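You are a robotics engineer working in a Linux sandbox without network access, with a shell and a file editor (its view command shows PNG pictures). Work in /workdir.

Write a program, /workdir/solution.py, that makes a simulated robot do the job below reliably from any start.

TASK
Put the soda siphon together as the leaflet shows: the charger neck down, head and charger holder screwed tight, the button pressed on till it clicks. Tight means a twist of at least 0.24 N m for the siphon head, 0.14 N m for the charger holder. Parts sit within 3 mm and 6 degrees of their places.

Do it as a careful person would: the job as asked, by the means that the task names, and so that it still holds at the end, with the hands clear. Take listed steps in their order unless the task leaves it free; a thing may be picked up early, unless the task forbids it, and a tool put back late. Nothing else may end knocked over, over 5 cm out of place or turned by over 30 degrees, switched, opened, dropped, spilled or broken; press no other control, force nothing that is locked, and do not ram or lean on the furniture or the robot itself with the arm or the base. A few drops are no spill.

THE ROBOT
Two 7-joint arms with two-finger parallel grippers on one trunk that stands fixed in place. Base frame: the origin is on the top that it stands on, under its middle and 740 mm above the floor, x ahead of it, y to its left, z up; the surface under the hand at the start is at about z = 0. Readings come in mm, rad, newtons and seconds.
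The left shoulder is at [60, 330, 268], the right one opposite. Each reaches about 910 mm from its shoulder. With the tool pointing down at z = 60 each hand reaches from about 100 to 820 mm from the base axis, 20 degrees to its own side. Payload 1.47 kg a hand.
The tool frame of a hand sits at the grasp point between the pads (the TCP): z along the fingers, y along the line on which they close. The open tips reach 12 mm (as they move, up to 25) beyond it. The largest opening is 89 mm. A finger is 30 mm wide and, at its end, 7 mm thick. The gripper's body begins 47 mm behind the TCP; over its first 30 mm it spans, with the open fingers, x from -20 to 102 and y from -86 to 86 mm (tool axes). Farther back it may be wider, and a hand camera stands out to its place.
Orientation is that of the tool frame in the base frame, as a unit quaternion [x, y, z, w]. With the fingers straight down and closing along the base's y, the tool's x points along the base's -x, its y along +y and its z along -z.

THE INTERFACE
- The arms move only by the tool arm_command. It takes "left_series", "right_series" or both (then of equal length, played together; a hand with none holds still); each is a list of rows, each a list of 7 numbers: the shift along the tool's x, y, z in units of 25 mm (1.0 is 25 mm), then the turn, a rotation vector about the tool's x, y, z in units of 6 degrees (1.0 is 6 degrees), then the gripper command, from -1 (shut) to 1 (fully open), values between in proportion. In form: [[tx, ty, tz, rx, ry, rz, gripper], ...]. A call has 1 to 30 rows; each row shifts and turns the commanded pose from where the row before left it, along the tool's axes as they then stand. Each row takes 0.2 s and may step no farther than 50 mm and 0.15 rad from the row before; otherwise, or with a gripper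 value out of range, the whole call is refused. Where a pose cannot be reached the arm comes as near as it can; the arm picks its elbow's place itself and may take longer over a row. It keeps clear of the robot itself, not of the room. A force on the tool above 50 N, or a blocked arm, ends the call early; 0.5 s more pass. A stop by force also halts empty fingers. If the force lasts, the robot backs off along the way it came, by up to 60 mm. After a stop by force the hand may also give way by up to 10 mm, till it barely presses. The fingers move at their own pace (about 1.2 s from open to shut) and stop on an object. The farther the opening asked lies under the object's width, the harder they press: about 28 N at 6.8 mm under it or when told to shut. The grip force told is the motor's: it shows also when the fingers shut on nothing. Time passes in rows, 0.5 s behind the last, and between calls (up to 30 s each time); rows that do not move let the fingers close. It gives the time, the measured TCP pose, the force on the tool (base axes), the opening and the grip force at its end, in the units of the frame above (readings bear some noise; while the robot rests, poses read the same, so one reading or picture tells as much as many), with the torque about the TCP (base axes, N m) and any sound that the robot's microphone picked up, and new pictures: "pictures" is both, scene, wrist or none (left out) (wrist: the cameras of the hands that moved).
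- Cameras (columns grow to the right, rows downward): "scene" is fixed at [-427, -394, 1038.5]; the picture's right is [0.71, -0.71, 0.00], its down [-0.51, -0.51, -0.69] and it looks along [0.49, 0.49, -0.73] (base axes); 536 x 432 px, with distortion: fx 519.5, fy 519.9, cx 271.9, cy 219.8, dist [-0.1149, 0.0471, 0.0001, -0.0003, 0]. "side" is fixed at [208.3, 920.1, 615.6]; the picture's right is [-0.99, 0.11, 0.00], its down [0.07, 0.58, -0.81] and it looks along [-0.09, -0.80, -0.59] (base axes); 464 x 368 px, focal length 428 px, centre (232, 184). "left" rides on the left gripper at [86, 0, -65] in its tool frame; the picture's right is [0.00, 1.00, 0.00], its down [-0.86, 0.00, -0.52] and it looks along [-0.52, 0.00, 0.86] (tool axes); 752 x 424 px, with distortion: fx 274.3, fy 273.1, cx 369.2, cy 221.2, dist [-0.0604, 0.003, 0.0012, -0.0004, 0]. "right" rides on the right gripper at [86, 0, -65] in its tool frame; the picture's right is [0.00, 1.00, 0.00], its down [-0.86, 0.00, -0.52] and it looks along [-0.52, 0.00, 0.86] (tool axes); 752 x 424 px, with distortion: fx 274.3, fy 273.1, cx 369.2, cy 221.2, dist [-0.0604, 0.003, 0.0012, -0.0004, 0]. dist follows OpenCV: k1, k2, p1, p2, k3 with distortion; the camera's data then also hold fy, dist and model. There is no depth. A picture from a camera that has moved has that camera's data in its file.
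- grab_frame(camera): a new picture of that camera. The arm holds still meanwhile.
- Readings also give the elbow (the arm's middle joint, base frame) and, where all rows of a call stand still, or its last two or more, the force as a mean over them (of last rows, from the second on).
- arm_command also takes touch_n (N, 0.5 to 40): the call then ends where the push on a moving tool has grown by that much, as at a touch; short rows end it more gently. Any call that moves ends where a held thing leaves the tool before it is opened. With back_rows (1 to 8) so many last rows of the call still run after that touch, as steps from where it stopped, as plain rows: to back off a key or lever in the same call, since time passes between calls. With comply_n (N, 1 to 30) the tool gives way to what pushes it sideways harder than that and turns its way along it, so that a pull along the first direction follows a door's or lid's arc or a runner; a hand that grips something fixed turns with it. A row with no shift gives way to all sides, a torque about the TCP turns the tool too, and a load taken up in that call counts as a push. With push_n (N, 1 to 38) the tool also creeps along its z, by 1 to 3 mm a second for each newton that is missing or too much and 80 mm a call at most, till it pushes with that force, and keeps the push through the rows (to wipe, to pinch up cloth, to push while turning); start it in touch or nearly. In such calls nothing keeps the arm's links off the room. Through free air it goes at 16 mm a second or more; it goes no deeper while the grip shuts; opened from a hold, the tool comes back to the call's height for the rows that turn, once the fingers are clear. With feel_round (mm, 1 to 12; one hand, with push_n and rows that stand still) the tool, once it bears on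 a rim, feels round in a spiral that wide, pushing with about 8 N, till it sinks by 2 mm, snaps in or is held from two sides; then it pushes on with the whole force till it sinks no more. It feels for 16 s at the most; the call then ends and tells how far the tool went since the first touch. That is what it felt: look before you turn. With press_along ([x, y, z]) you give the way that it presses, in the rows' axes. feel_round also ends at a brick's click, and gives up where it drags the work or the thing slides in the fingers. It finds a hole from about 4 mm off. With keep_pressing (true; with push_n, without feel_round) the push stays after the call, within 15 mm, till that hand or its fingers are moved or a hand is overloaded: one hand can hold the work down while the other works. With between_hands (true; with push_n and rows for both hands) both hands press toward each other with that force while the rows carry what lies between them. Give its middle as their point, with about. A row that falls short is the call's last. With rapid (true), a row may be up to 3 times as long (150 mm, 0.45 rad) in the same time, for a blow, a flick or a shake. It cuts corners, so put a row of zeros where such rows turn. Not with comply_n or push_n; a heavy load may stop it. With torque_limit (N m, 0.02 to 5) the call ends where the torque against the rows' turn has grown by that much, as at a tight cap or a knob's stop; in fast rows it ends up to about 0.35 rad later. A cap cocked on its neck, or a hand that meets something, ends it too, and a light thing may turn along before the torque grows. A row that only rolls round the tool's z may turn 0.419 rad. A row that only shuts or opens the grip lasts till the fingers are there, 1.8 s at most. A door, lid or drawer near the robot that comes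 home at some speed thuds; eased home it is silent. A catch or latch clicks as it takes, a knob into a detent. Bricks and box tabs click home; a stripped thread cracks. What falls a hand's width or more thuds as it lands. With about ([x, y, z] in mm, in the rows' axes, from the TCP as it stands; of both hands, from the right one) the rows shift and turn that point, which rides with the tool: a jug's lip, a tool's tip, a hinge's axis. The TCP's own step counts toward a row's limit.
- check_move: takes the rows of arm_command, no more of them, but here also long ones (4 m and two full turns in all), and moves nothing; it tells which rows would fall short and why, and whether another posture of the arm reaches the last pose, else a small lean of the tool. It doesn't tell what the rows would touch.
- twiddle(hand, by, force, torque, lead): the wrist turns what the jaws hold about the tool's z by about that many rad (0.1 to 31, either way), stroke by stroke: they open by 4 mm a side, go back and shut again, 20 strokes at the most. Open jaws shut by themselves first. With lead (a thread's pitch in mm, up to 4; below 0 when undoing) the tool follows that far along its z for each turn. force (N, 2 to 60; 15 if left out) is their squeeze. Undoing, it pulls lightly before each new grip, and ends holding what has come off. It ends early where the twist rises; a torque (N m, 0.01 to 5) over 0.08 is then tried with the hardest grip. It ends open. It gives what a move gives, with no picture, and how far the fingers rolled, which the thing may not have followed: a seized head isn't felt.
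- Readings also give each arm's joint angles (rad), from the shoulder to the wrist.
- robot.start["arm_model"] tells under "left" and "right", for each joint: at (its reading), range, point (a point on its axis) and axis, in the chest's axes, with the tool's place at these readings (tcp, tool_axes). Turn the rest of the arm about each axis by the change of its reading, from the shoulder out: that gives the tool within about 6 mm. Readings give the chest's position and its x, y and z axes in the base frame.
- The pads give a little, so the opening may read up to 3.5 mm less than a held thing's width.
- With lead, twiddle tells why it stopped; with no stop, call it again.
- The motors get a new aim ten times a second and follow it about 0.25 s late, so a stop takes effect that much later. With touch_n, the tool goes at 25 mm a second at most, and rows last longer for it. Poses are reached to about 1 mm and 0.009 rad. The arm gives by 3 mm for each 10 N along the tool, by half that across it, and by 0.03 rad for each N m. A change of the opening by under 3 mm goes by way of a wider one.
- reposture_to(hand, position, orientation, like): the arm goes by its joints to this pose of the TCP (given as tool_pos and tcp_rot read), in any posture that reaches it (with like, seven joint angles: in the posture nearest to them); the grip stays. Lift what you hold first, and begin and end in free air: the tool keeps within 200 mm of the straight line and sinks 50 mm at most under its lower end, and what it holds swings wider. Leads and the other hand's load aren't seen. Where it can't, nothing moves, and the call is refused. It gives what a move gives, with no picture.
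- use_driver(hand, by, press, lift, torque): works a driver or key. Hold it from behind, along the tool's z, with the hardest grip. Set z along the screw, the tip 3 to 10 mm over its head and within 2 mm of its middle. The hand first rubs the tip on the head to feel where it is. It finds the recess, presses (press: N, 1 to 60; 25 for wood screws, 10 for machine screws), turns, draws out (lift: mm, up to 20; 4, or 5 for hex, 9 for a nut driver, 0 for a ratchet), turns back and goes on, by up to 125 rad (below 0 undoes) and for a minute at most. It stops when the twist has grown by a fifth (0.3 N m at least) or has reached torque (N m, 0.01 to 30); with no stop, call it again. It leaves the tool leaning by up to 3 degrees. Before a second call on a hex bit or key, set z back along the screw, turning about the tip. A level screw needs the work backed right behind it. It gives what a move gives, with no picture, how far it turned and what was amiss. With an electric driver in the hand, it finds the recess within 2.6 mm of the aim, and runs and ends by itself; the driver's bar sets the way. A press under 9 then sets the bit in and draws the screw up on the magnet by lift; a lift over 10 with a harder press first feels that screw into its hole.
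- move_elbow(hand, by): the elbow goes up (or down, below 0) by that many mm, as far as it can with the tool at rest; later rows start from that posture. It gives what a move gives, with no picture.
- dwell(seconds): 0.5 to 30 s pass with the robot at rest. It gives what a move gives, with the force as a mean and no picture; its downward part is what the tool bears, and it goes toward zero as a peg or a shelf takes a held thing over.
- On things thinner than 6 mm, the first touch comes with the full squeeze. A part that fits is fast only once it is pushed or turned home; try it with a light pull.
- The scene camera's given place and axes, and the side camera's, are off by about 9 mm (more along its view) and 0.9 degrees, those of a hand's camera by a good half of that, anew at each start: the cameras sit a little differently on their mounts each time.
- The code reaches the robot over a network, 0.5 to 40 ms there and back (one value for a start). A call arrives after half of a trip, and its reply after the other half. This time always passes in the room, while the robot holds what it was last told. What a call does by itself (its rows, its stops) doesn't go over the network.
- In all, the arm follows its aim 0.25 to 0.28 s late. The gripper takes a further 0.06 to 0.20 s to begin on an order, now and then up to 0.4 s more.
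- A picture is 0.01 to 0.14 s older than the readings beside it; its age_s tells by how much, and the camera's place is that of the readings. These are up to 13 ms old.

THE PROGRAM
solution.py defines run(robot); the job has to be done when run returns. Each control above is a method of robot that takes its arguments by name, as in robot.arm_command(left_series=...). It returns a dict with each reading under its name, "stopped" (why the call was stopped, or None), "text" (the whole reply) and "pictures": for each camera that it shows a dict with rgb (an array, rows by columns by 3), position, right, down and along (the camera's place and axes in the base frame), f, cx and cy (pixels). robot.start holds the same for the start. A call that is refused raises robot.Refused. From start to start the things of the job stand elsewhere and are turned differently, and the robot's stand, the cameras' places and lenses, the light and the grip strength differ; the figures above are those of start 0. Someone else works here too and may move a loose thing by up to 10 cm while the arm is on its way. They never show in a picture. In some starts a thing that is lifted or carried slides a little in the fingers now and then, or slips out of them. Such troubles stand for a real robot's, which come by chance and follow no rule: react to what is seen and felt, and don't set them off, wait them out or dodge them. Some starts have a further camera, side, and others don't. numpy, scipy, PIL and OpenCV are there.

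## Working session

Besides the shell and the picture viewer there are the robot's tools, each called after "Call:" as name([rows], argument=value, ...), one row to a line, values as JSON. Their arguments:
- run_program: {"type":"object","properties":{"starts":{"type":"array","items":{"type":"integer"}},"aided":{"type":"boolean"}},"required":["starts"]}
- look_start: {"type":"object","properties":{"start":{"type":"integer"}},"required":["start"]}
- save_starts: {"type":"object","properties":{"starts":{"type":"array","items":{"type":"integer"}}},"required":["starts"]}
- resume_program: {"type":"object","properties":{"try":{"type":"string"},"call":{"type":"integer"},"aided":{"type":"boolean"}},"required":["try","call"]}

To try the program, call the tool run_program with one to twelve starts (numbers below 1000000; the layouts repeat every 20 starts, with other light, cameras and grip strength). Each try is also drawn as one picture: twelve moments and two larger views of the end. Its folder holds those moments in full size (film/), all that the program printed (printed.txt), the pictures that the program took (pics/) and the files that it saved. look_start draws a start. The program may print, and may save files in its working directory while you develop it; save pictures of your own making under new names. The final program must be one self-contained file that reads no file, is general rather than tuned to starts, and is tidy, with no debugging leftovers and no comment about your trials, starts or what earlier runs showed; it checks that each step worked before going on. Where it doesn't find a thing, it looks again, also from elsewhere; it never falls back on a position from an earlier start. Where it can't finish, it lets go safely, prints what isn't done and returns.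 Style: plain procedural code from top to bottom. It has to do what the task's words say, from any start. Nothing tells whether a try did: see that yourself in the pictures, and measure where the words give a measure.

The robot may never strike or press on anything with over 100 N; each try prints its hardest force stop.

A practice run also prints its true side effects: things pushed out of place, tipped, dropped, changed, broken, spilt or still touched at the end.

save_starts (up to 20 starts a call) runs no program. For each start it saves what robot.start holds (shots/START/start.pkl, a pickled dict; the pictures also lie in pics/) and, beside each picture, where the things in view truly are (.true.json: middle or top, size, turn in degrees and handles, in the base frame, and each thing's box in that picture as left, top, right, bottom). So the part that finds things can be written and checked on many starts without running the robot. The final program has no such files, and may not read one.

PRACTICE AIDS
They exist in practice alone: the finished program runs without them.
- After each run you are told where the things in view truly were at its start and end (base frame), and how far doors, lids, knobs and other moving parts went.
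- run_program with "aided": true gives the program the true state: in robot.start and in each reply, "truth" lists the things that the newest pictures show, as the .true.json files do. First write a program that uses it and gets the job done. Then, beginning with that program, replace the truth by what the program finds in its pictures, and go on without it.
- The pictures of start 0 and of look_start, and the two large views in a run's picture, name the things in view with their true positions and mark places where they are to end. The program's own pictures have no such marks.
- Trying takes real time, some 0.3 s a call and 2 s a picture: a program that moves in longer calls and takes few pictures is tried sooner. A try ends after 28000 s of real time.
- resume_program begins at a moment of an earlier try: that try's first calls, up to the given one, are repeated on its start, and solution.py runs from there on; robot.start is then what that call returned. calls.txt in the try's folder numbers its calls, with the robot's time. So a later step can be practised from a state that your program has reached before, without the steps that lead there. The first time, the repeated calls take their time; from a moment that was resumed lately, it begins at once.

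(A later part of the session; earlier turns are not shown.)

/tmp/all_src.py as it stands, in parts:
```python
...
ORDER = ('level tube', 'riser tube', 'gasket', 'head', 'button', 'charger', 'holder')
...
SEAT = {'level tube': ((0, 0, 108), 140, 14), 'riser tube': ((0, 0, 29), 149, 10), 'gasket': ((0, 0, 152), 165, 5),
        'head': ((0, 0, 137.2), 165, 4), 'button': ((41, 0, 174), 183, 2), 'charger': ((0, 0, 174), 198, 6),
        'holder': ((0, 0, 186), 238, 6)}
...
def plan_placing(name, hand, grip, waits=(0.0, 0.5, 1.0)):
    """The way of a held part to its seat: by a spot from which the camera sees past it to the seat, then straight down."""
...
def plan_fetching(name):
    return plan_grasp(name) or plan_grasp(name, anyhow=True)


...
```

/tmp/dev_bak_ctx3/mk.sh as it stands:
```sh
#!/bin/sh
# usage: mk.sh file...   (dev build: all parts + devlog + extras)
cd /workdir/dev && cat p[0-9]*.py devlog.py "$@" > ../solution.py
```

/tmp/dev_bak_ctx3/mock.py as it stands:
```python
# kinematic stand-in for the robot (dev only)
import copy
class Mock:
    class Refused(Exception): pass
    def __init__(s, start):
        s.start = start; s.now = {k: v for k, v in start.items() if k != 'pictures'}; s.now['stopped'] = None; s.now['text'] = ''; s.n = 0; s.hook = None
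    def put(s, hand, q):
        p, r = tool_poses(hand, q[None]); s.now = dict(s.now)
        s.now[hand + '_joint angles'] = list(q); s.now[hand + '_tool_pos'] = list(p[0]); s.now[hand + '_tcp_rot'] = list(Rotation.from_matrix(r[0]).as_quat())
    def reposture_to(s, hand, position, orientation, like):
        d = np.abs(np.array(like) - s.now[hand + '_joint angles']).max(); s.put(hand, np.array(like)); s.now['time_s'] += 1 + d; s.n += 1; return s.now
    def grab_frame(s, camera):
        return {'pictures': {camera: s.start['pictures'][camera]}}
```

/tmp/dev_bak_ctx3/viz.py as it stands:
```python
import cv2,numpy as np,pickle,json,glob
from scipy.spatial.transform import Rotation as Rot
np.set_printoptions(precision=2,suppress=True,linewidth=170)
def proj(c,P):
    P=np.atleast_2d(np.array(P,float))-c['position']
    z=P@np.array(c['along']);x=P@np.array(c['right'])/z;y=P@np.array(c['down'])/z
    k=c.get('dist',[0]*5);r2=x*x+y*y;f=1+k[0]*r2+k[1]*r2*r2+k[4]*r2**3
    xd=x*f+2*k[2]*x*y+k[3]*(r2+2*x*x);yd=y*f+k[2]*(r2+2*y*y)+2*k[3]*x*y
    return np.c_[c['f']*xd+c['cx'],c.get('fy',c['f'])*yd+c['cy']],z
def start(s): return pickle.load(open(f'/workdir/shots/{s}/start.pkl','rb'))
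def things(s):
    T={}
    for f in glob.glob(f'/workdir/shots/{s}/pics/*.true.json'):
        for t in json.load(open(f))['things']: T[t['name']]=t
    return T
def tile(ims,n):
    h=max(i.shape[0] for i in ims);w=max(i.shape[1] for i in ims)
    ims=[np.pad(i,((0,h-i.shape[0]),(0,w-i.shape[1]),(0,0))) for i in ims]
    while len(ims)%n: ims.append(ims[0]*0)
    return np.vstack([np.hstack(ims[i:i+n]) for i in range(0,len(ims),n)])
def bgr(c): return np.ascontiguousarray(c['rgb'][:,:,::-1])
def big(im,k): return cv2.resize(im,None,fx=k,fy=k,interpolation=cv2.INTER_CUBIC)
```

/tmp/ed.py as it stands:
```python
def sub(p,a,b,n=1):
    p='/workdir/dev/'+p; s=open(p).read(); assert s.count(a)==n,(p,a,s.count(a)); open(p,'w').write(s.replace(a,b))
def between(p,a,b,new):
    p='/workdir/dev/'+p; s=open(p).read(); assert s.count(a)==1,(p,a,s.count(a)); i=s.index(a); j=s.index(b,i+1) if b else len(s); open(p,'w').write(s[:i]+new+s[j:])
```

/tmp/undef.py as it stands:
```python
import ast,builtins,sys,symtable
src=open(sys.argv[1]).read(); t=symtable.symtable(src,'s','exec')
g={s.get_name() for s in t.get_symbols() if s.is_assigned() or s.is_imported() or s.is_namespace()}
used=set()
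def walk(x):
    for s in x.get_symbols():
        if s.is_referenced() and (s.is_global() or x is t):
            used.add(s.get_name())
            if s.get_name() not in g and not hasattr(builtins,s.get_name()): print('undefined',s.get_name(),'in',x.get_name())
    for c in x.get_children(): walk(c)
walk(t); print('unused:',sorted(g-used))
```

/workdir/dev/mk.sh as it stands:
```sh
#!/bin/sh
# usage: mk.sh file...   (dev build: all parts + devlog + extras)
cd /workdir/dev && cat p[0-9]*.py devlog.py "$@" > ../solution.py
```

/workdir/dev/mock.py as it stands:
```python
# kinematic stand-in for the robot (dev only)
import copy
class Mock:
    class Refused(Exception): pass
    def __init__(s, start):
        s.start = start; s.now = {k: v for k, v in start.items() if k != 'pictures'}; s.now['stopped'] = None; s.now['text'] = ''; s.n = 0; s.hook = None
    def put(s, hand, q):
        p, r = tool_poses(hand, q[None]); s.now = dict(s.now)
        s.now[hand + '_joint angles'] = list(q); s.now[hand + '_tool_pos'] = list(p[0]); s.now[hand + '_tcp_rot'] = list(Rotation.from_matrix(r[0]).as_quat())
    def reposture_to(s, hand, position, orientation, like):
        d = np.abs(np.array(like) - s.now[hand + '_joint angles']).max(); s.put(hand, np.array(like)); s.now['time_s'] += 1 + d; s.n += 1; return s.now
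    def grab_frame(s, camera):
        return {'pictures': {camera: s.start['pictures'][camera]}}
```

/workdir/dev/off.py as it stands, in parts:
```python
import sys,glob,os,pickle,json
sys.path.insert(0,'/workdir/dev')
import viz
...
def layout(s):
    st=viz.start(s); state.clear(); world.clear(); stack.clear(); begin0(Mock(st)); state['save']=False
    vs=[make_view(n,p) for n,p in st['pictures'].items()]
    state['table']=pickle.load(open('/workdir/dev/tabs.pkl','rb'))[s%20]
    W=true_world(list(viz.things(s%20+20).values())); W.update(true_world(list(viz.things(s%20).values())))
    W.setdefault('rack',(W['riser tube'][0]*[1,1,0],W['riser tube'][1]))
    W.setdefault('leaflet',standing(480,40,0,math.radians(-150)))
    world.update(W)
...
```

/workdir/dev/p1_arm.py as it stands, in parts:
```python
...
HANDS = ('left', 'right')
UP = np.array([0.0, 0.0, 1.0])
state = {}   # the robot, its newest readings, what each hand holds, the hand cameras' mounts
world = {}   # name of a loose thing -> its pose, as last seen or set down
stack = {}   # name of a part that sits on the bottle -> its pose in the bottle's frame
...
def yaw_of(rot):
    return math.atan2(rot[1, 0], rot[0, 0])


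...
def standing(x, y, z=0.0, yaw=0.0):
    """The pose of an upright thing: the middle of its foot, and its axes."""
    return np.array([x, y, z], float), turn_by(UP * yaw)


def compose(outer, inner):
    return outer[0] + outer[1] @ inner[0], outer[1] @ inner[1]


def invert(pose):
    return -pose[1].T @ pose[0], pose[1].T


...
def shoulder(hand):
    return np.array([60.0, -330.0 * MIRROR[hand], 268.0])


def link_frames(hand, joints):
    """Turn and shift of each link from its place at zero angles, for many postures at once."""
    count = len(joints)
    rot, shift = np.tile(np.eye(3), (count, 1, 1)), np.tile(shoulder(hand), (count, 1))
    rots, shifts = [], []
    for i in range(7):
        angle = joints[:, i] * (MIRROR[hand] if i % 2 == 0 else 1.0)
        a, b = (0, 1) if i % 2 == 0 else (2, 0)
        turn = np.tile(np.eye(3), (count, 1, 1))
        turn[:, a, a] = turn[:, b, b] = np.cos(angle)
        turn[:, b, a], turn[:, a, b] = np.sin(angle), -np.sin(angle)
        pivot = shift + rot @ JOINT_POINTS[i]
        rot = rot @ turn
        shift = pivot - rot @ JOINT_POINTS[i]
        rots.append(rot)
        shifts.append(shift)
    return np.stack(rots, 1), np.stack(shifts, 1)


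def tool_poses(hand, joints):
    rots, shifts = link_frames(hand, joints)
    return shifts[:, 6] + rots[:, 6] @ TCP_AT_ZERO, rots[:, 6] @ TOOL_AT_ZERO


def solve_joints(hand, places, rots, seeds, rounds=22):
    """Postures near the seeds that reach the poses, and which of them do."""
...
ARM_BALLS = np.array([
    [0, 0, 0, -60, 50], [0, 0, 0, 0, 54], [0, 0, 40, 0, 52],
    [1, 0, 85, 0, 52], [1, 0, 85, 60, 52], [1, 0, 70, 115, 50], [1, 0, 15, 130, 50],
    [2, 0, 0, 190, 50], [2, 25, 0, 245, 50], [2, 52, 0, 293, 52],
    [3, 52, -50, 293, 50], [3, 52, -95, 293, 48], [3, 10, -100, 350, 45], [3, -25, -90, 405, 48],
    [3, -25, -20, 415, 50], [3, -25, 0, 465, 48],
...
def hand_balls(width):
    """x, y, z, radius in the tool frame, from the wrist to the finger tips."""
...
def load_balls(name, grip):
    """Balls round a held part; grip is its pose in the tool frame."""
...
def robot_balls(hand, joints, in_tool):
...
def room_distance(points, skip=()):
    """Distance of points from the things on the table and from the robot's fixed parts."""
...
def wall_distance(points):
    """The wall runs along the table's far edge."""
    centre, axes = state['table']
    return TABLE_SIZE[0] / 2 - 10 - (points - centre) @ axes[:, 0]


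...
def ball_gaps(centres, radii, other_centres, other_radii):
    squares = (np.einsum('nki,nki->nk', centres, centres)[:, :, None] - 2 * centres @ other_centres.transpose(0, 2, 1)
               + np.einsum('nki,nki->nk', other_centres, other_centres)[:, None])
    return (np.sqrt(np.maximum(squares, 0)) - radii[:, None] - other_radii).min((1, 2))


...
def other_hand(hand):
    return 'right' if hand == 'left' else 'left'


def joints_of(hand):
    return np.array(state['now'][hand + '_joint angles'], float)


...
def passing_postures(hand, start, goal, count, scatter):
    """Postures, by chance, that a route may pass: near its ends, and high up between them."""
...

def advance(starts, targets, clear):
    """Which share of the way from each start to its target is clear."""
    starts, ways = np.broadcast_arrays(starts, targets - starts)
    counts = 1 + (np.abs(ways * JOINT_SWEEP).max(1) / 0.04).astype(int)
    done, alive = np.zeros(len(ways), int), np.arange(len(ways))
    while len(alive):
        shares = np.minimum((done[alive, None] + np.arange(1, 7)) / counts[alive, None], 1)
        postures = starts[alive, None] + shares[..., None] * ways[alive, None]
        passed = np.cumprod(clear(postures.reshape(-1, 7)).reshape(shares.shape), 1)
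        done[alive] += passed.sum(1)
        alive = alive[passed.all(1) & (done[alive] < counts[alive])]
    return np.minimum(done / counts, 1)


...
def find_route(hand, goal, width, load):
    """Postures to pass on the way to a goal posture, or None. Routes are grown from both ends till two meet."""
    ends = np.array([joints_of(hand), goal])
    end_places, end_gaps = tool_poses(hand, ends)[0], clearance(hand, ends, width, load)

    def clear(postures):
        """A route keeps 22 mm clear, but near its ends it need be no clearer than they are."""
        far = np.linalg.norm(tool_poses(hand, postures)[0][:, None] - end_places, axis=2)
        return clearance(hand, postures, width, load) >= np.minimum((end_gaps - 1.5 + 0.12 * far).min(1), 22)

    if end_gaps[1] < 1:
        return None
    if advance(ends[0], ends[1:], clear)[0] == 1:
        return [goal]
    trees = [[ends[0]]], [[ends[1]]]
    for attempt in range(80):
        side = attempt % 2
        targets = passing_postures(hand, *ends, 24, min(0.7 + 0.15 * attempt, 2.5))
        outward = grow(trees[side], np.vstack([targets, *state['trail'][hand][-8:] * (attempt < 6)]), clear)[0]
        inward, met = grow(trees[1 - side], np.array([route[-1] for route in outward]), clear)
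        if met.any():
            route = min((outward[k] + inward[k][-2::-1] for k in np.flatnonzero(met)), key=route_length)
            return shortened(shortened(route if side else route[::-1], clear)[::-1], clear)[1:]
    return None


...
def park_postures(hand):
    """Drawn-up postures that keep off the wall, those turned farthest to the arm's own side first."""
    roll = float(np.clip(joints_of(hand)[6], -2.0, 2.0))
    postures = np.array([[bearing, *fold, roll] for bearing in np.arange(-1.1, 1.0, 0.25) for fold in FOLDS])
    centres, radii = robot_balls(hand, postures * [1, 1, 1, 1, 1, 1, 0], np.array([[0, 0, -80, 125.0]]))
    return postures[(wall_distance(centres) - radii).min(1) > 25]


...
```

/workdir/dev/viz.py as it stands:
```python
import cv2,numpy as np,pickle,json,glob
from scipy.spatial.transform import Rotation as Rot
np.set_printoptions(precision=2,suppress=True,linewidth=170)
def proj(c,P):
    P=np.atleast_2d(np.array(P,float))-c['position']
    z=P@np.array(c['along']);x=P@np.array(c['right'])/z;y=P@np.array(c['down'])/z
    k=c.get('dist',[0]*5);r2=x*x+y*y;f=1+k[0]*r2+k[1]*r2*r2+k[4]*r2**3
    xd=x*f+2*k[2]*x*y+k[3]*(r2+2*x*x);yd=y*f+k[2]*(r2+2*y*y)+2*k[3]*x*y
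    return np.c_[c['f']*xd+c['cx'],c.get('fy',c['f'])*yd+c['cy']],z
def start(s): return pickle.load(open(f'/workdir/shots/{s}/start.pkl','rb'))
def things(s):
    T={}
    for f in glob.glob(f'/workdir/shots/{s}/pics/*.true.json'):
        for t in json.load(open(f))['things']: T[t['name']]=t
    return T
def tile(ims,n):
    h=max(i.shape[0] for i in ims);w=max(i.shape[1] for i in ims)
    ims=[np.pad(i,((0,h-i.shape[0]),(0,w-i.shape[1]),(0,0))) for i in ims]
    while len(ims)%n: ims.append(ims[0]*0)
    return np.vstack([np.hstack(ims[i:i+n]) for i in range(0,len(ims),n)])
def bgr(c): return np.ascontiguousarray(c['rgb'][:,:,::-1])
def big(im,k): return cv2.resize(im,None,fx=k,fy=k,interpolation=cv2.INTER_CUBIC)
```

```bash
cd /workdir; cat > /tmp/t55.py <<'E'
import sys; sys.path.insert(0,'/workdir/dev')
exec(open('/workdir/dev/off.py').read())
def go(h,q): state['robot'].now=state['now']; state['robot'].put(h,q); state['now']=state['robot'].now
def parts(hand,q,width,load):
    joints=q[None]; in_tool = hand_balls(width) if load is None else np.vstack([hand_balls(width), load_balls(*load)])
    centres, radii = robot_balls(hand, joints, in_tool); wrist, flange = 16, len(ARM_BALLS); o={}
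    d=room_distance(centres[:, 7:]) - radii[7:]; o['room%d'%(d.argmin()+7)]=d.min()
    d=wall_distance(centres)-radii; o['wall%d'%d.argmin()]=d.min()
    o['sing']=np.hypot(*(centres[0, 20, :2] - shoulder(hand)[:2]).T) - 40
    o['self1']=ball_gaps(centres[:, wrist:], radii[wrist:], centres[:, :7], radii[:7])[0] - 4
    o['self2']=ball_gaps(centres[:, flange + 4:], radii[flange + 4:], centres[:, 7:17], radii[7:17])[0]
    o['table']=(centres[:,7:,2]-radii[7:]).min()
    return {k:round(float(v)) for k,v in o.items()}
if __name__=='__main__':
  for s in (15,2):
    layout(s); state['now']=dict(state['robot'].now)
    for h in HANDS: go(h,park_postures(h)[0])
    for n in ORDER[:3]: del world[n]; stack[n]=standing(*SEAT[n][0])
    way=plan_fetching('head'); h=way['hand']; print(h,way['rating'],way['postures'][0], wall_distance(shoulder(h)))
    r=[joints_of(h)]+find_route(h,way['postures'][0],way['width'],None)
    grip=compose(invert(way['path'][-1]),world.pop('head'))
    for a,b in zip(r,r[1:]):
        for q in np.linspace(a,b,5)[1:]: print(q,tool_poses(h,q[None])[0][0].round(),parts(h,q,26,('head',grip)))
    w2=plan_placing('head',h,grip); print(w2['postures'][0], parts(h,w2['postures'][0],26,('head',grip)))
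E
python /tmp/t55.py
```

```text
left 31.91494170454834 [ 0.86  0.37  1.06  2.03 -0.4   0.96 -1.42] 770.8180923628888
[-0.55 -0.32  0.17  1.99 -0.08  1.54  1.14] [391. 482. 356.] {'room7': 183, 'wall22': 562, 'sing': 266, 'self1': 216, 'self2': 153, 'table': 274}
[ 0.   -0.2   0.33  2.03 -0.15  1.44  0.27] [440. 237. 299.] {'room78': 110, 'wall29': 324, 'sing': 308, 'self1': 207, 'self2': 155, 'table': 218}
[ 0.55 -0.07  0.5   2.07 -0.23  1.33 -0.59] [308.   4. 240.] {'room68': 96, 'wall29': 274, 'sing': 337, 'self1': 192, 'self2': 167, 'table': 161}
[ 1.1   0.05  0.66  2.11 -0.31  1.23 -1.46] [ 39. -90. 184.] {'room68': 16, 'wall28': 433, 'sing': 355, 'self1': 176, 'self2': 172, 'table': 105}
[ 1.09  0.08  0.68  2.11 -0.32  1.21 -1.47] [ 35. -92. 177.] {'room78': 14, 'wall28': 434, 'sing': 358, 'self1': 175, 'self2': 173, 'table': 98}
[ 1.08  0.1   0.7   2.11 -0.33  1.2  -1.48] [ 30. -94. 170.] {'room78': 8, 'wall28': 434, 'sing': 360, 'self1': 174, 'self2': 173, 'table': 90}
[ 1.07  0.12  0.72  2.11 -0.33  1.18 -1.49] [ 25. -96. 163.] {'room78': 1, 'wall28': 435, 'sing': 363, 'self1': 174, 'self2': 174, 'table': 83}
[ 1.06  0.14  0.73  2.11 -0.34  1.17 -1.5 ] [ 20. -98. 156.] {'room78': -6, 'wall28': 436, 'sing': 366, 'self1': 173, 'self2': 175, 'table': 76}
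[ 1.01  0.2   0.81  2.09 -0.36  1.11 -1.48] [  -1. -112.  147.] {'room78': -14, 'wall19': 435, 'sing': 373, 'self1': 171, 'self2': 177, 'table': 66}
[ 0.96  0.26  0.89  2.07 -0.37  1.06 -1.46] [ -24. -126.  142.] {'room78': 1, 'wall19': 433, 'sing': 380, 'self1': 170, 'self2': 180, 'table': 60}
[ 0.91  0.32  0.98  2.05 -0.39  1.01 -1.44] [ -48. -139.  141.] {'room78': 12, 'wall19': 432, 'sing': 385, 'self1': 169, 'self2': 182, 'table': 58}
[ 0.86  0.37  1.06  2.03 -0.4   0.96 -1.42] [ -72. -153.  145.] {'room20': 30, 'wall18': 428, 'sing': 390, 'self1': 169, 'self2': 184, 'table': 62}
[ 0.6  -0.48  0.06  2.39  0.03  1.23  2.04] {'room68': 23, 'wall78': 376, 'sing': 221, 'self1': 164, 'self2': 173, 'table': 182}
right 19.40176051144893 [ 2.29 -0.47  0.23  2.83 -0.21  0.74 -1.57] 256.72835533724646
[ 0.76 -0.87  0.09  2.17  0.02  1.79 -1.89] [ 192. -168.  423.] {'room68': 140, 'wall11': 124, 'sing': 80, 'self1': 111, 'self2': 132, 'table': 338}
[ 1.12 -0.85  0.18  2.13  0.03  1.77 -1.78] [ 104. -113.  429.] {'room29': 98, 'wall11': 72, 'sing': 93, 'self1': 121, 'self2': 133, 'table': 344}
[ 1.48 -0.82  0.26  2.1   0.05  1.76 -1.67] [  -5. -104.  434.] {'room52': 59, 'wall11': 44, 'sing': 112, 'self1': 133, 'self2': 134, 'table': 347}
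[ 1.83 -0.8   0.35  2.06  0.07  1.75 -1.56] [-112. -148.  436.] {'room52': 81, 'wall11': 41, 'sing': 133, 'self1': 147, 'self2': 135, 'table': 351}
[ 1.95 -0.71  0.32  2.25 -0.    1.5  -1.56] [-127. -105.  365.] {'room28': 48, 'wall11': 59, 'sing': 167, 'self1': 166, 'self2': 155, 'table': 280}
[ 2.06 -0.63  0.29  2.44 -0.07  1.25 -1.56] [-142.  -85.  286.] {'room28': 40, 'wall11': 81, 'sing': 189, 'self1': 148, 'self2': 171, 'table': 200}
[ 2.18 -0.55  0.26  2.64 -0.14  0.99 -1.57] [-153.  -91.  203.] {'room68': 53, 'wall9': 99, 'sing': 192, 'self1': 120, 'self2': 183, 'table': 117}
[ 2.29 -0.47  0.23  2.83 -0.21  0.74 -1.57] [-154. -121.  123.] {'room69': 76, 'wall8': 119, 'sing': 173, 'self1': 90, 'self2': 191, 'table': 37}
[ 1.24  0.09 -0.01  1.88  0.15  0.95  2.55] {'room68': 18, 'wall11': 157, 'sing': 384, 'self1': 230, 'self2': 190, 'table': 182}
```

```bash
cd /workdir; cat > /tmp/t56.py <<'E'
__name__='x'
exec(open('/tmp/t55.py').read())
s=15
layout(s); state['now']=dict(state['robot'].now)
for h in HANDS: go(h,park_postures(h)[0])
for n in ORDER[:3]: del world[n]; stack[n]=standing(*SEAT[n][0])
way=plan_fetching('head'); h=way['hand']; go(h,way['postures'][0])
grip=compose(invert(way['path'][-1]),world.pop('head')); print('spout dir', yaw_of(grip[1]))
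w2=plan_placing('head',h,grip); go(other_hand(h),w2['beside']); print(w2['beside'])
g=grow; T={}
def grow(tree,*a):
    T[id(tree)]=tree; return g(tree,*a)
r=find_route(h,w2['postures'][0],26,('head',grip)); print(r and len(r),[len(t) for t in T.values()])
for t in T.values():
    P=tool_poses(h,np.array([r[-1] for r in t]))[0]; print(P.min(0),P.max(0))
q=way['postures'][0]; p,R=[x[0] for x in tool_poses(h,q[None])]
for d in ([0,0,1],[1,0,1],[1,-1,1],[1,0,0]):
    qq=q
    for k in range(1,8):
        qq=solve_joints(h,(p+25*k*np.array(d))[None],R[None],qq[None])[0][0]; print(d,k,parts(h,qq,26,('head',grip)))
E
python /tmp/t56.py
```

```text
spout dir 1.3962634015954636
[ 0.15 -0.9   0.    2.2   0.    1.8  -2.  ]
None [22, 890]
[-105.52 -152.8   144.79] [ -55.84 -138.63  166.68]
[-756.33 -214.09  107.32] [ 725.71 1057.45 1002.76]
[0, 0, 1] 1 {'room20': 31, 'wall18': 433, 'sing': 389, 'self1': 172, 'self2': 182, 'table': 87}
[0, 0, 1] 2 {'room20': 32, 'wall19': 436, 'sing': 388, 'self1': 176, 'self2': 180, 'table': 112}
[0, 0, 1] 3 {'room20': 34, 'wall19': 439, 'sing': 387, 'self1': 182, 'self2': 177, 'table': 137}
[0, 0, 1] 4 {'room20': 36, 'wall19': 441, 'sing': 387, 'self1': 188, 'self2': 174, 'table': 162}
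[0, 0, 1] 5 {'room20': 39, 'wall19': 443, 'sing': 386, 'self1': 196, 'self2': 170, 'table': 187}
[0, 0, 1] 6 {'room20': 42, 'wall19': 444, 'sing': 386, 'self1': 204, 'self2': 166, 'table': 212}
[0, 0, 1] 7 {'room20': 46, 'wall19': 445, 'sing': 386, 'self1': 213, 'self2': 162, 'table': 237}
[1, 0, 1] 1 {'room78': 32, 'wall19': 422, 'sing': 382, 'self1': 168, 'self2': 183, 'table': 87}
[1, 0, 1] 2 {'room78': 41, 'wall19': 414, 'sing': 376, 'self1': 168, 'self2': 181, 'table': 112}
[1, 0, 1] 3 {'room78': 55, 'wall28': 401, 'sing': 372, 'self1': 172, 'self2': 178, 'table': 137}
[1, 0, 1] 4 {'room29': 66, 'wall28': 383, 'sing': 369, 'self1': 177, 'self2': 176, 'table': 162}
[1, 0, 1] 5 {'room29': 70, 'wall28': 366, 'sing': 367, 'self1': 185, 'self2': 173, 'table': 187}
[1, 0, 1] 6 {'room29': 81, 'wall28': 348, 'sing': 367, 'self1': 195, 'self2': 169, 'table': 212}
[1, 0, 1] 7 {'room29': 98, 'wall28': 331, 'sing': 369, 'self1': 205, 'self2': 165, 'table': 237}
[1, -1, 1] 1 {'room78': 57, 'wall19': 400, 'sing': 408, 'self1': 186, 'self2': 181, 'table': 87}
[1, -1, 1] 2 {'room35': 71, 'wall19': 370, 'sing': 428, 'self1': 204, 'self2': 176, 'table': 112}
[1, -1, 1] 3 {'room68': 43, 'wall19': 340, 'sing': 450, 'self1': 224, 'self2': 171, 'table': 137}
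[1, -1, 1] 4 {'room68': 9, 'wall19': 309, 'sing': 473, 'self1': 245, 'self2': 165, 'table': 162}
[1, -1, 1] 5 {'room68': -22, 'wall28': 276, 'sing': 496, 'self1': 268, 'self2': 157, 'table': 187}
[1, -1, 1] 6 {'room68': -3, 'wall28': 241, 'sing': 521, 'self1': 291, 'self2': 146, 'table': 212}
[1, -1, 1] 7 {'room68': 19, 'wall28': 212, 'sing': 537, 'self1': 294, 'self2': 124, 'table': 234}
[1, 0, 0] 1 {'room78': 28, 'wall19': 418, 'sing': 383, 'self1': 165, 'self2': 185, 'table': 62}
[1, 0, 0] 2 {'room78': 22, 'wall19': 406, 'sing': 378, 'self1': 161, 'self2': 185, 'table': 62}
[1, 0, 0] 3 {'room78': 24, 'wall19': 395, 'sing': 374, 'self1': 159, 'self2': 185, 'table': 62}
[1, 0, 0] 4 {'room80': 28, 'wall19': 383, 'sing': 372, 'self1': 157, 'self2': 186, 'table': 62}
[1, 0, 0] 5 {'room80': 32, 'wall28': 366, 'sing': 371, 'self1': 157, 'self2': 186, 'table': 62}
[1, 0, 0] 6 {'room80': 43, 'wall28': 348, 'sing': 371, 'self1': 157, 'self2': 186, 'table': 62}
[1, 0, 0] 7 {'room80': 59, 'wall28': 331, 'sing': 373, 'self1': 158, 'self2': 186, 'table': 62}
```

```bash
cd /workdir; python - <<'E'
exec(open('/tmp/ed.py').read())
sub('p1_arm.py','''def advance(starts''','''def nearby_postures(hand, tree, count):
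    """Postures, by chance, with the tool a little higher than and aside from where routes of a tree end."""
    dice = state['dice']
    tips = np.array([tree[k][-1] for k in dice.integers(len(tree), size=count)])
    places, rots = tool_poses(hand, tips)
    return solve_joints(hand, places + dice.normal(70 * UP, 70, (count, 3)), rots, tips + dice.normal(0, 0.1, (count, 7)), 4)[0]


def advance(starts''')
sub('p1_arm.py','''        targets = passing_postures(hand, *ends, 24, min(0.7 + 0.15 * attempt, 2.5))
        outward = grow(trees[side], np.vstack([targets, *state['trail'][hand][-8:] * (attempt < 6)]), clear)[0]
''','''        targets = [passing_postures(hand, *ends, 16, min(0.7 + 0.1 * attempt, 2.0)), nearby_postures(hand, trees[side], 10)]
        outward = grow(trees[side], np.vstack(targets + state['trail'][hand][-6:] * (attempt < 6)), clear)[0]
''')
E
(python /tmp/t54.py 2 15 19 17 10 8 > /tmp/o1 2>&1 &  python /tmp/t54.py 5 18 12 9 6 3 >/tmp/o2 2>&1; wait); cat /tmp/o1 /tmp/o2
```

```text
== layout 2 site None 9s
   level tube l r15 lean 0.50 1/1.7/0s 2/1.0/1s 2s
   riser tube l r35 lean -0.00 1/1.3/0s 1/1.9/0s 1s
   gasket r r22 lean -0.00 1/2.0/0s 1/2.0/0s 2/0.8/1s 2s
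   head r r19 lean 0.25 screw r r22 hold 3/3.2/4s 3/3.8/1s 2/1.0/1s NONE 16s NONE 19s 3/2.0/1s 46s
   button r r17 lean 0.50 3/2.3/1s 4/2.1/1s 5/2.3/1s 4s
   charger l r36 lean -0.00 1/1.5/0s 1/1.6/0s 1/2.0/0s 1s
   holder l r25 lean 0.25 screw r r21 hold 2/1.9/1s 2/1.8/1s 1/1.9/0s 1/1.5/0s 2/1.6/1s 4s
== layout 15 site None 8s
   level tube r r36 lean -0.00 1/2.3/0s 2/0.8/1s 2s
   riser tube l r35 lean -0.00 1/1.7/0s 1/1.3/0s 2/1.7/1s 2s
   gasket l r36 lean -0.00 1/1.4/0s 2/1.1/1s 2s
   head l r32 lean -0.00 screw r r27 hold 4/1.8/2s 5/3.2/15s 1/1.8/0s 1/1.6/0s 1/1.8/0s 18s
   button r r24 lean 0.25 1/1.7/0s 2/2.1/1s 2/1.2/1s 3s
   charger r r11 lean 0.50 3/2.1/1s 3/2.3/1s 4s
   holder r r36 lean -0.00 screw r r27 hold 2/1.7/1s 2/1.5/1s 1/2.0/0s 1/1.7/0s 3s
== layout 19 site [286.97 171.2    0.  ] 23s
   bottle l r26 lean 0.50 1/2.6/0s 1/1.2/0s 2s
   level tube l r22 lean -0.00 1/1.9/0s 1/1.4/0s 1s
   riser tube l r35 lean -0.00 1/1.0/0s 1/1.5/0s 1s
   gasket r r36 lean -0.00 1/1.8/0s 3/2.0/1s 2/2.2/0s 2s
   head l r36 lean -0.00 screw r r27 hold 1/2.0/0s 2/2.7/1s 2/1.2/0s 1/1.8/0s 1/2.3/0s 2/1.8/1s 3s
   button r r36 lean -0.00 2/1.8/1s 2/1.2/1s 2/0.5/0s 2s
   charger l r36 lean -0.00 1/1.9/0s 1/1.5/0s 2/1.1/0s 1s
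   holder l r30 lean -0.00 screw r r27 hold 3/2.7/1s 4/3.2/2s 1/1.8/0s 1/1.7/0s 1/1.8/0s 4s
== layout 17 site None 6s
   level tube r r35 lean -0.00 2/2.8/1s 2/0.8/1s 2s
   riser tube l r35 lean -0.00 1/2.5/0s 1/1.8/0s 2/1.6/1s 2s
   gasket l r29 lean 0.25 2/1.7/1s 2/1.6/1s 3s
   head r r31 lean -0.00 screw l r27 hold 1/2.4/0s 1/1.6/0s 2/1.7/1s 1/2.5/0s 1/1.9/0s 2/3.0/2s 5s
   button l r32 lean 0.25 2/3.0/1s 1/2.3/0s 2/1.5/1s 3s
   charger l r17 lean 0.25 1/0.9/0s 2/1.1/1s 2s
   holder l r28 lean 0.50 screw l r27 hold 3/1.8/1s 3/1.9/1s 1/1.9/0s 2/3.0/1s 5s
== layout 10 site None 8s
   level tube l r36 lean -0.00 2/2.4/1s 2/0.5/1s 3s
   riser tube r r35 lean -0.00 1/2.6/0s 1/2.8/0s 1/1.7/0s 1s
   gasket l r15 lean 0.25 1/2.6/0s 2/3.6/1s 3/1.0/1s 3s
   head l r36 lean -0.00 screw r r27 hold 2/1.6/0s 2/1.9/1s 1/2.6/0s 1/4.1/0s 2/2.8/1s 5s
   button l r32 lean 0.25 1/4.1/0s 1/1.0/0s 2/1.2/0s 1s
   charger r r18 lean 0.25 1/2.6/0s 2/3.2/1s 2/1.7/0s 2s
   holder r r22 lean 0.50 screw r r27 hold 2/2.7/1s 2/2.8/1s 1/1.4/0s 2/3.1/1s 6s
== layout 8 site None 6s
   level tube r r28 lean -0.00 1/2.1/0s 2/1.9/1s 2s
   riser tube r r35 lean -0.00 1/1.4/0s 1/1.3/0s 1s
   gasket r r20 lean 0.25 1/2.6/0s 1/2.5/0s 1s
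   head l r29 lean 0.25 screw r r24 hold 1/2.0/0s 2/3.3/1s 3/1.5/1s 1/2.4/0s 1/3.6/0s 1/2.5/0s 5s
   button r r36 lean -0.00 1/2.5/0s 1/4.4/0s 1/2.8/0s 1s
   charger r r15 lean 0.50 2/0.8/1s 2/0.9/1s 3s
   holder r r16 lean 0.50 screw r r24 hold 2/2.9/1s 2/2.9/1s 1/2.1/0s 1/2.5/0s 4s
== layout 5 site None 7s
   level tube l r35 lean -0.00 1/2.4/0s 2/0.8/1s 2s
   riser tube r r30 lean -0.00 1/2.4/0s 1/2.6/0s 1/1.6/0s 1s
   gasket r r33 lean -0.00 1/2.1/0s 2/1.3/1s 1s
   head r r18 lean 0.25 screw l r26 hold 2/1.6/1s 2/1.5/1s 1/1.7/0s 1/2.6/0s 2/1.4/1s 6s
   button l r12 lean 0.50 1/1.4/0s 3/2.1/2s 3/3.2/2s 6s
   charger l r36 lean -0.00 2/1.3/1s 2/1.0/1s 3s
   holder r r15 lean 0.50 screw l r26 hold 1/2.4/0s 1/1.5/0s 2/1.2/1s 1/1.7/0s 1/2.6/0s 1/1.4/0s 4s
== layout 18 site None 6s
   level tube r r17 lean -0.00 1/2.3/0s 1/1.7/0s 1s
   riser tube r r18 lean -0.00 1/2.0/0s 1/2.3/0s 1s
   gasket r r14 lean 0.50 1/1.2/0s 2/1.0/1s 2s
   head r r36 lean -0.00 screw r r25 hold 1/1.5/0s 2/1.4/1s 1/1.5/0s 1/3.2/0s 2s
   button r r32 lean -0.00 1/2.7/0s 1/1.3/0s 1/2.0/0s 1s
   charger r r36 lean -0.00 1/1.7/0s 1/1.8/0s 1s
   holder r r36 lean -0.00 screw r r25 hold 1/0.7/0s 2/1.1/1s 1/1.7/0s 1/2.7/0s 2s
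== layout 12 site None 8s
   level tube l r36 lean -0.00 1/2.0/0s 1/0.8/0s 1s
   riser tube l r35 lean -0.00 1/1.6/0s 1/1.7/0s 1s
   gasket r r36 lean -0.00 1/2.1/0s 2/2.2/1s 2/0.9/0s 2s
   head r r24 lean -0.00 screw r r27 hold 2/1.4/1s 2/1.5/1s 1/0.5/0s 1/2.1/0s 3s
   button l r22 lean 0.50 1/1.7/0s 3/2.4/1s 2/1.7/0s 3s
   charger l r36 lean -0.00 1/1.9/0s 1/1.8/0s 1s
   holder r r23 lean 0.25 screw r r27 hold 1/2.1/0s 3/2.4/1s 3/1.7/1s 1/1.1/0s 1/2.1/0s 4s
== layout 9 site None 8s
   level tube l r34 lean -0.00 1/1.5/0s 1/1.9/0s 1s
   riser tube l r35 lean -0.00 1/2.0/0s 1/1.4/0s 1s
   gasket l r13 lean 0.50 2/1.1/1s 2/1.1/1s 3s
   head r r18 lean -0.25 screw l r25 hold 1/1.3/0s 1/2.4/0s 2/2.8/1s 1/2.1/0s 1/1.4/0s 1/2.1/0s 3s
   button l r36 lean -0.00 1/2.0/0s 1/1.9/0s 1/1.6/0s 1s
   charger l r32 lean -0.00 2/1.7/1s 2/1.2/1s 2s
   holder r r32 lean -0.25 screw l r25 hold 1/1.5/0s 2/2.0/1s 2/2.7/1s 1/2.0/0s 1/1.5/0s 1/2.1/0s 4s
== layout 6 site None 5s
   level tube l r23 lean -0.00 1/1.0/0s 2/3.7/2s 2s
   riser tube l r25 lean -0.00 1/3.6/0s 1/3.2/0s 1s
   gasket l r16 lean 0.25 1/2.7/0s 2/2.0/2s 3s
   head l r27 lean -0.00 screw l r10 hold 4/2.8/9s 4/3.5/8s 1/1.0/0s 1/2.1/0s 19s
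   button l r34 lean -0.00 1/1.9/0s 1/2.7/0s 1/3.7/0s 1s
   charger l r31 lean -0.00 2/3.0/1s 1/2.8/0s 2s
   holder l r19 lean -0.00 screw l r16 hold 2/2.5/1s 2/1.5/1s 2/1.8/1s 1/1.9/0s 4s
== layout 3 site [352.5  97.5   0. ] 28s
   bottle l r33 lean -0.00 2/3.3/1s 2/2.9/1s 3s
   level tube l r36 lean -0.00 2/1.0/1s 2/1.0/1s 2s
   riser tube r r28 lean -0.00 1/1.9/0s 1/2.6/0s 2/0.9/1s 2s
   gasket l r26 lean -0.00 1/2.2/0s 3/2.8/2s 2/1.2/1s 4s
   head r r16 lean 0.50 screw r r28 hold 1/1.8/0s 1/1.6/0s 2/2.6/1s 3/3.1/1s 2/2.6/1s 7s
   button l r36 lean -0.00 2/3.1/1s 4/2.6/5s 2/0.8/1s 7s
   charger r r33 lean -0.00 1/1.8/0s 2/2.3/1s 2/1.9/1s 2s
   holder r r19 lean 0.25 screw r r27 hold 2/3.0/1s 1/3.0/0s 3/3.2/1s 2/2.3/1s 6s
```

```bash
cd /workdir; for s in 20 24 25 26 28 30 32; do echo == $s; grep -E "lowered" runs/025_start$s/printed.txt | cut -c1-130; done
```

```text
== 20
[110]   lowered level tube short -0.9 aside [-0.86 -0.26] [-0.2  0.4  0.4] 
[166]   lowered riser tube short -0.5 aside [0.88 0.96] [0.5 0.  0.4] 
[221]   lowered gasket short 10.0 aside [ 0.8  -0.52] [ 0.3 -0.1  0. ] 
[232]   lowered gasket short -1.1 aside [1.4  0.28] [-0.7  0.   0.2] 
[306]   lowered head short -1.2 aside [0.92 0.48] [-0.6 -0.6 -1.5] 
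[624]   lowered button short -5.4 aside [ 0.32 -1.04] [ 0.6 -0.4 -0.3] heard: snap
[680]   lowered charger short 0.7 aside [-0.07 -0.09] [ 0.2  0.1 -0.1] 
[874]   lowered holder short -0.6 aside [ 0.48 -0.16] [-0.2  0.5  1.1] 
== 24
[98]   lowered level tube short -0.2 aside [-0.15  0.08] [0.5 0.  1.3] 
[229]   lowered riser tube short 0.5 aside [-0.6  0.7] [-0.3  0.5 -0.1] 
[294]   lowered gasket short -0.1 aside [0.43 0.32] [-0.3 -0.3 -0.5] 
[405]   lowered head short -0.0 aside [ 1.21 -1.21] [-0.2  1.5 -1. ] 
[792]   lowered button short -1.3 aside [-0.03 -0.78] [0.2 1.1 0.8] heard: snap
[858]   lowered charger short 0.0 aside [-1.21  0.6 ] [ 1.2 -1.2  0.4] 
[919]   lowered holder short -0.6 aside [ 0.42 -0.35] [0.2 0.  0.7] 
== 25
[160]   lowered level tube short -0.3 aside [-0.51  0.1 ] [-0.2  1.1  0.5] 
[251]   lowered riser tube short 0.7 aside [-1.11 -0.44] [ 0.   0.  -0.3] 
[306]   lowered gasket short 1.0 aside [-0.12  0.26] [0.3 0.1 0.7] 
[356]   lowered head short 1.5 aside [0.6  0.41] [ 1.3  1.3 -0.3] 
[668]   lowered button short -1.2 aside [0.05 0.05] [-0.8 -0.2 -1.4] heard: snap
[724]   lowered charger short -0.2 aside [0.34 0.88] [ 0.  -0.3  0.2] 
[798]   lowered holder short 1.1 aside [0.08 0.18] [-0.1 -1.2  0.4] 
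== 26
[121]   lowered level tube short 1.9 aside [-0.98 -0.07] [-1.3 -0.6  0.3] 
[190]   lowered riser tube short 0.5 aside [-1.61  0.18] [-0.3  0.1  1. ] 
[251]   lowered gasket short -0.7 aside [-0.34 -0.44] [ 1.3 -0.2  1.4] 
[320]   lowered head short 1.1 aside [0.25 0.14] [-0.3  0.   0.1] 
[1005]   lowered button short 6.1 aside [0.39 0.39] [-1.3 -0.7 -0.1] 
[1013]   lowered button short 0.3 aside [-0.63  0.6 ] [-0.6  0.   0.8] heard: snap
[1074]   lowered charger short 1.1 aside [-0.87 -0.79] [0.4 0.1 0.7] 
[1144]   lowered holder short 0.5 aside [ 0.41 -0.39] [ 0.1 -0.6  0. ] 
== 28
[106]   lowered level tube short -0.4 aside [0.19 1.07] [1.5 0.2 0.7] 
[166]   lowered riser tube short -0.1 aside [-1.61 -0.41] [0.8 1.2 0.6] 
[221]   lowered gasket short 12.7 aside [-0.08  0.29] [-0.4  0.4  0.3] 
[228]   lowered gasket short 12.4 aside [-1.39  0.76] [0.1 0.5 0.4] 
[237]   lowered gasket short 12.1 aside [ 0.7  -0.78] [ 0.4 -0.4  0.1] 
[246]   lowered gasket short 11.2 aside [-0.91  1.35] [-0.2  0.5 -0.1] 
[256]   lowered gasket short 10.2 aside [-1.41 -2.09] [-0.3 -0.3 -1.5] 
[265]   lowered gasket short 12.7 aside [2.11 0.76] [ 0.5 -0.2  0.9] 
[285]   lowered gasket short 11.6 aside [ 0.26 -0.1 ] [ 0.4  0.2 -1.6] 
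[291]   lowered gasket short -0.1 aside [ 0.3  -1.16] [ 0.3 -0.6  1.2] 
[365]   lowered head short 0.1 aside [0.12 0.85] [ 0.3 -0.2  0.6] 
[709]   lowered button short 4.3 aside [0.01 0.3 ] [-0.6 -0.6 -0.7] 
[721]   lowered button short -1.1 aside [-1.19 -0.66] [ 0.3  0.9 -0.9] heard: snap
[786]   lowered charger short 1.2 aside [-0.33 -0.7 ] [0.1 0.5 1. ] 
[851]   lowered holder short 0.8 aside [-1.06 -0.62] [-0.2 -0.8  0.5] 
== 30
[112]   lowered level tube short -0.8 aside [-0.27  0.39] [ 0.5 -0.8  1.1] 
[193]   lowered riser tube short -1.1 aside [ 0.47 -1.17] [0.3 0.2 0.1] 
[280]   lowered gasket short -0.6 aside [-0.43  0.34] [0.7 0.9 0.1] 
[336]   lowered head short -1.3 aside [1.36 0.29] [-0.4  0.9  0.3] 
[750]   lowered button short 0.2 aside [1.44 0.62] [-0.8 -0.5  0.9] heard: snap
[835]   lowered charger short 0.5 aside [0.05 0.39] [0.8 0.  0.4] 
[902]   lowered holder short -0.5 aside [ 1.62 -0.97] [-0.3 -0.5  1. ] 
== 32
[118]   lowered level tube short 1.1 aside [-0.15 -1.1 ] [0.2 0.3 0.9] 
[181]   lowered riser tube short 0.9 aside [-1.12  1.06] [ 0.4 -0.7  0.3] 
[249]   lowered gasket short 12.7 aside [0.63 0.11] [ 0.6 -0.2  0.3] 
[258]   lowered gasket short 0.6 aside [-0.97  0.51] [-0.2  0.   1.7] 
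[314]   lowered head short 0.6 aside [-0.05  0.01] [ 0.4  0.  -0.4] 
[690]   lowered button short 0.3 aside [-1.14 -0.28] [ 0.6 -0.4 -2.2] heard: snap
[752]   lowered charger short 1.0 aside [0.76 0.2 ] [-0.1  1.   0.1] 
[850]   lowered holder short 0.3 aside [-0.58 -0.11] [ 1.3  0.4 -0.6] 
```

```bash
cd /workdir; grep -n "" runs/025_start28/printed.txt | sed -n '/plan_fetching gasket/,/gasket is in place/p' | cut -c1-220
```

```text
35:[173] plan_fetching gasket right rating 20 [-1.61 -0.56 -0.01  2.91  0.03  1.03  0.11] tool z [ 0.04  0.24 -0.97]
36:[186]   look gasket [  57.85 -528.8     0.  ] 0.81 off truth [0.85 2.2  0.  ] true tilt 0 
37:[196]   shut on gasket 30.8 22.7 [1.3 1.5 5.7]
38:[200] plan_placing gasket right rating 36 [ 0.83 -0.66  0.    2.57  0.03  1.48  0.12] tool z [-0.19 -0.16 -0.97]
39:[208]   look bottle [ 233.9  -133.98    0.  ] 0.58 off truth [-1.1   0.02  0.  ] true tilt 0 
40:[208]   load gasket slid [0.74 0.14 0.02] swung -0.5 0.70 off truth [-1.14 -1.13  0.3 ] true tilt 1 | before off truth [-1.77 -1.48  0.5 ] true tilt 1
41:[221]   call right [ 233.7 -133.6  192.7] F [-0.4  0.4  0.3] Tz 0.01 w 30.8 22.8 stopped in row 4 (right hand): the force on the tool changed by as much as was asked; the  
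42:[221]   lowered gasket short 12.7 aside [-0.08  0.29] [-0.4  0.4  0.3] 
43:[228]   call right [ 232.4 -133.   192.4] F [0.1 0.5 0.4] Tz -0.02 w 30.8 22.2 stopped in row 4 (right hand): the force on the tool changed by as much as was asked; the  
44:[228]   lowered gasket short 12.4 aside [-1.39  0.76] [0.1 0.5 0.4] 
45:[237]   call right [ 234.6 -134.5  192.1] F [ 0.4 -0.4  0.1] Tz -0.03 w 30.8 22.7 stopped in row 4 (right hand): the force on the tool changed by as much as was asked; the  
46:[237]   lowered gasket short 12.1 aside [ 0.7  -0.78] [ 0.4 -0.4  0.1] 
47:[246]   call right [ 232.8 -132.5  191.2] F [-0.2  0.5 -0.1] Tz -0.04 w 30.8 22.7 stopped in row 4 (right hand): the force on the tool changed by as much as was asked; the  
48:[246]   lowered gasket short 11.2 aside [-0.91  1.35] [-0.2  0.5 -0.1] 
49:[256]   call right [ 232.4 -135.9  190.2] F [-0.3 -0.3 -1.5] Tz -0.02 w 30.8 22.6 stopped in row 5 (right hand): the force on the tool changed by as much as was asked; the  
50:[256]   lowered gasket short 10.2 aside [-1.41 -2.09] [-0.3 -0.3 -1.5] 
51:[265]   call right [ 235.9 -133.   192.7] F [ 0.5 -0.2  0.9] Tz 0.01 w 30.8 22.6 stopped in row 4 (right hand): the force on the tool changed by as much as was asked; the  
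52:[265]   lowered gasket short 12.7 aside [2.11 0.76] [ 0.5 -0.2  0.9] 
53:Trouble: the gasket does not go in.
54:[267] ^
55:[271] plan_placing gasket right rating 35 [ 0.93 -0.73 -0.03  2.64 -0.25  1.33 -1.12] tool z [ 0.12 -0.2  -0.97]
56:[274]   look bottle [ 235.18 -134.54    0.  ] 0.62 off truth [ 0.18 -0.54  0.  ] true tilt 0 
57:[274]   load gasket slid [-0.34  0.48 -0.27] swung -0.1 0.68 off truth [ 1.88 -1.03 -0.06] true tilt 1 | before off truth [ 1.33 -1.05 -0.4 ] true tilt 1
58:[285]   call right [ 234.8 -134.6  191.3] F [ 0.4  0.2 -1.6] Tz 0.02 w 30.8 23.1 stopped in row 4 (right hand): the force on the tool changed by as much as was asked; the  
59:[285]   lowered gasket short 11.6 aside [ 0.26 -0.1 ] [ 0.4  0.2 -1.6] 
60:[291]   call right [ 234.7 -135.9  179.6] F [ 0.3 -0.6  1.2] Tz -0.02 w 30.8 22.9 stopped in row 6 (right hand): the force on the tool changed by as much as was asked; the  
61:[291]   lowered gasket short -0.1 aside [ 0.3  -1.16] [ 0.3 -0.6  1.2] 
62:[297]   look bottle [ 235.16 -134.58    0.  ] 0.67 off truth [ 0.16 -0.58  0.  ] true tilt 0 
63:[297]   seated gasket [ 234.86 -134.97  152.56] 0.84 off truth [0.86 0.03 0.56] true tilt 0 
64:The gasket is in place.
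```

```bash
cd /workdir; sh dev/mk.sh; python /tmp/undef.py solution.py; du -sh runs; df -h /workdir | tail -1
```

```text
unused: ['begin0', 'dump', 'run', 'show', 'time']
1.8G	runs
/dev/vda        252G  3.4G   78G   5% /
```

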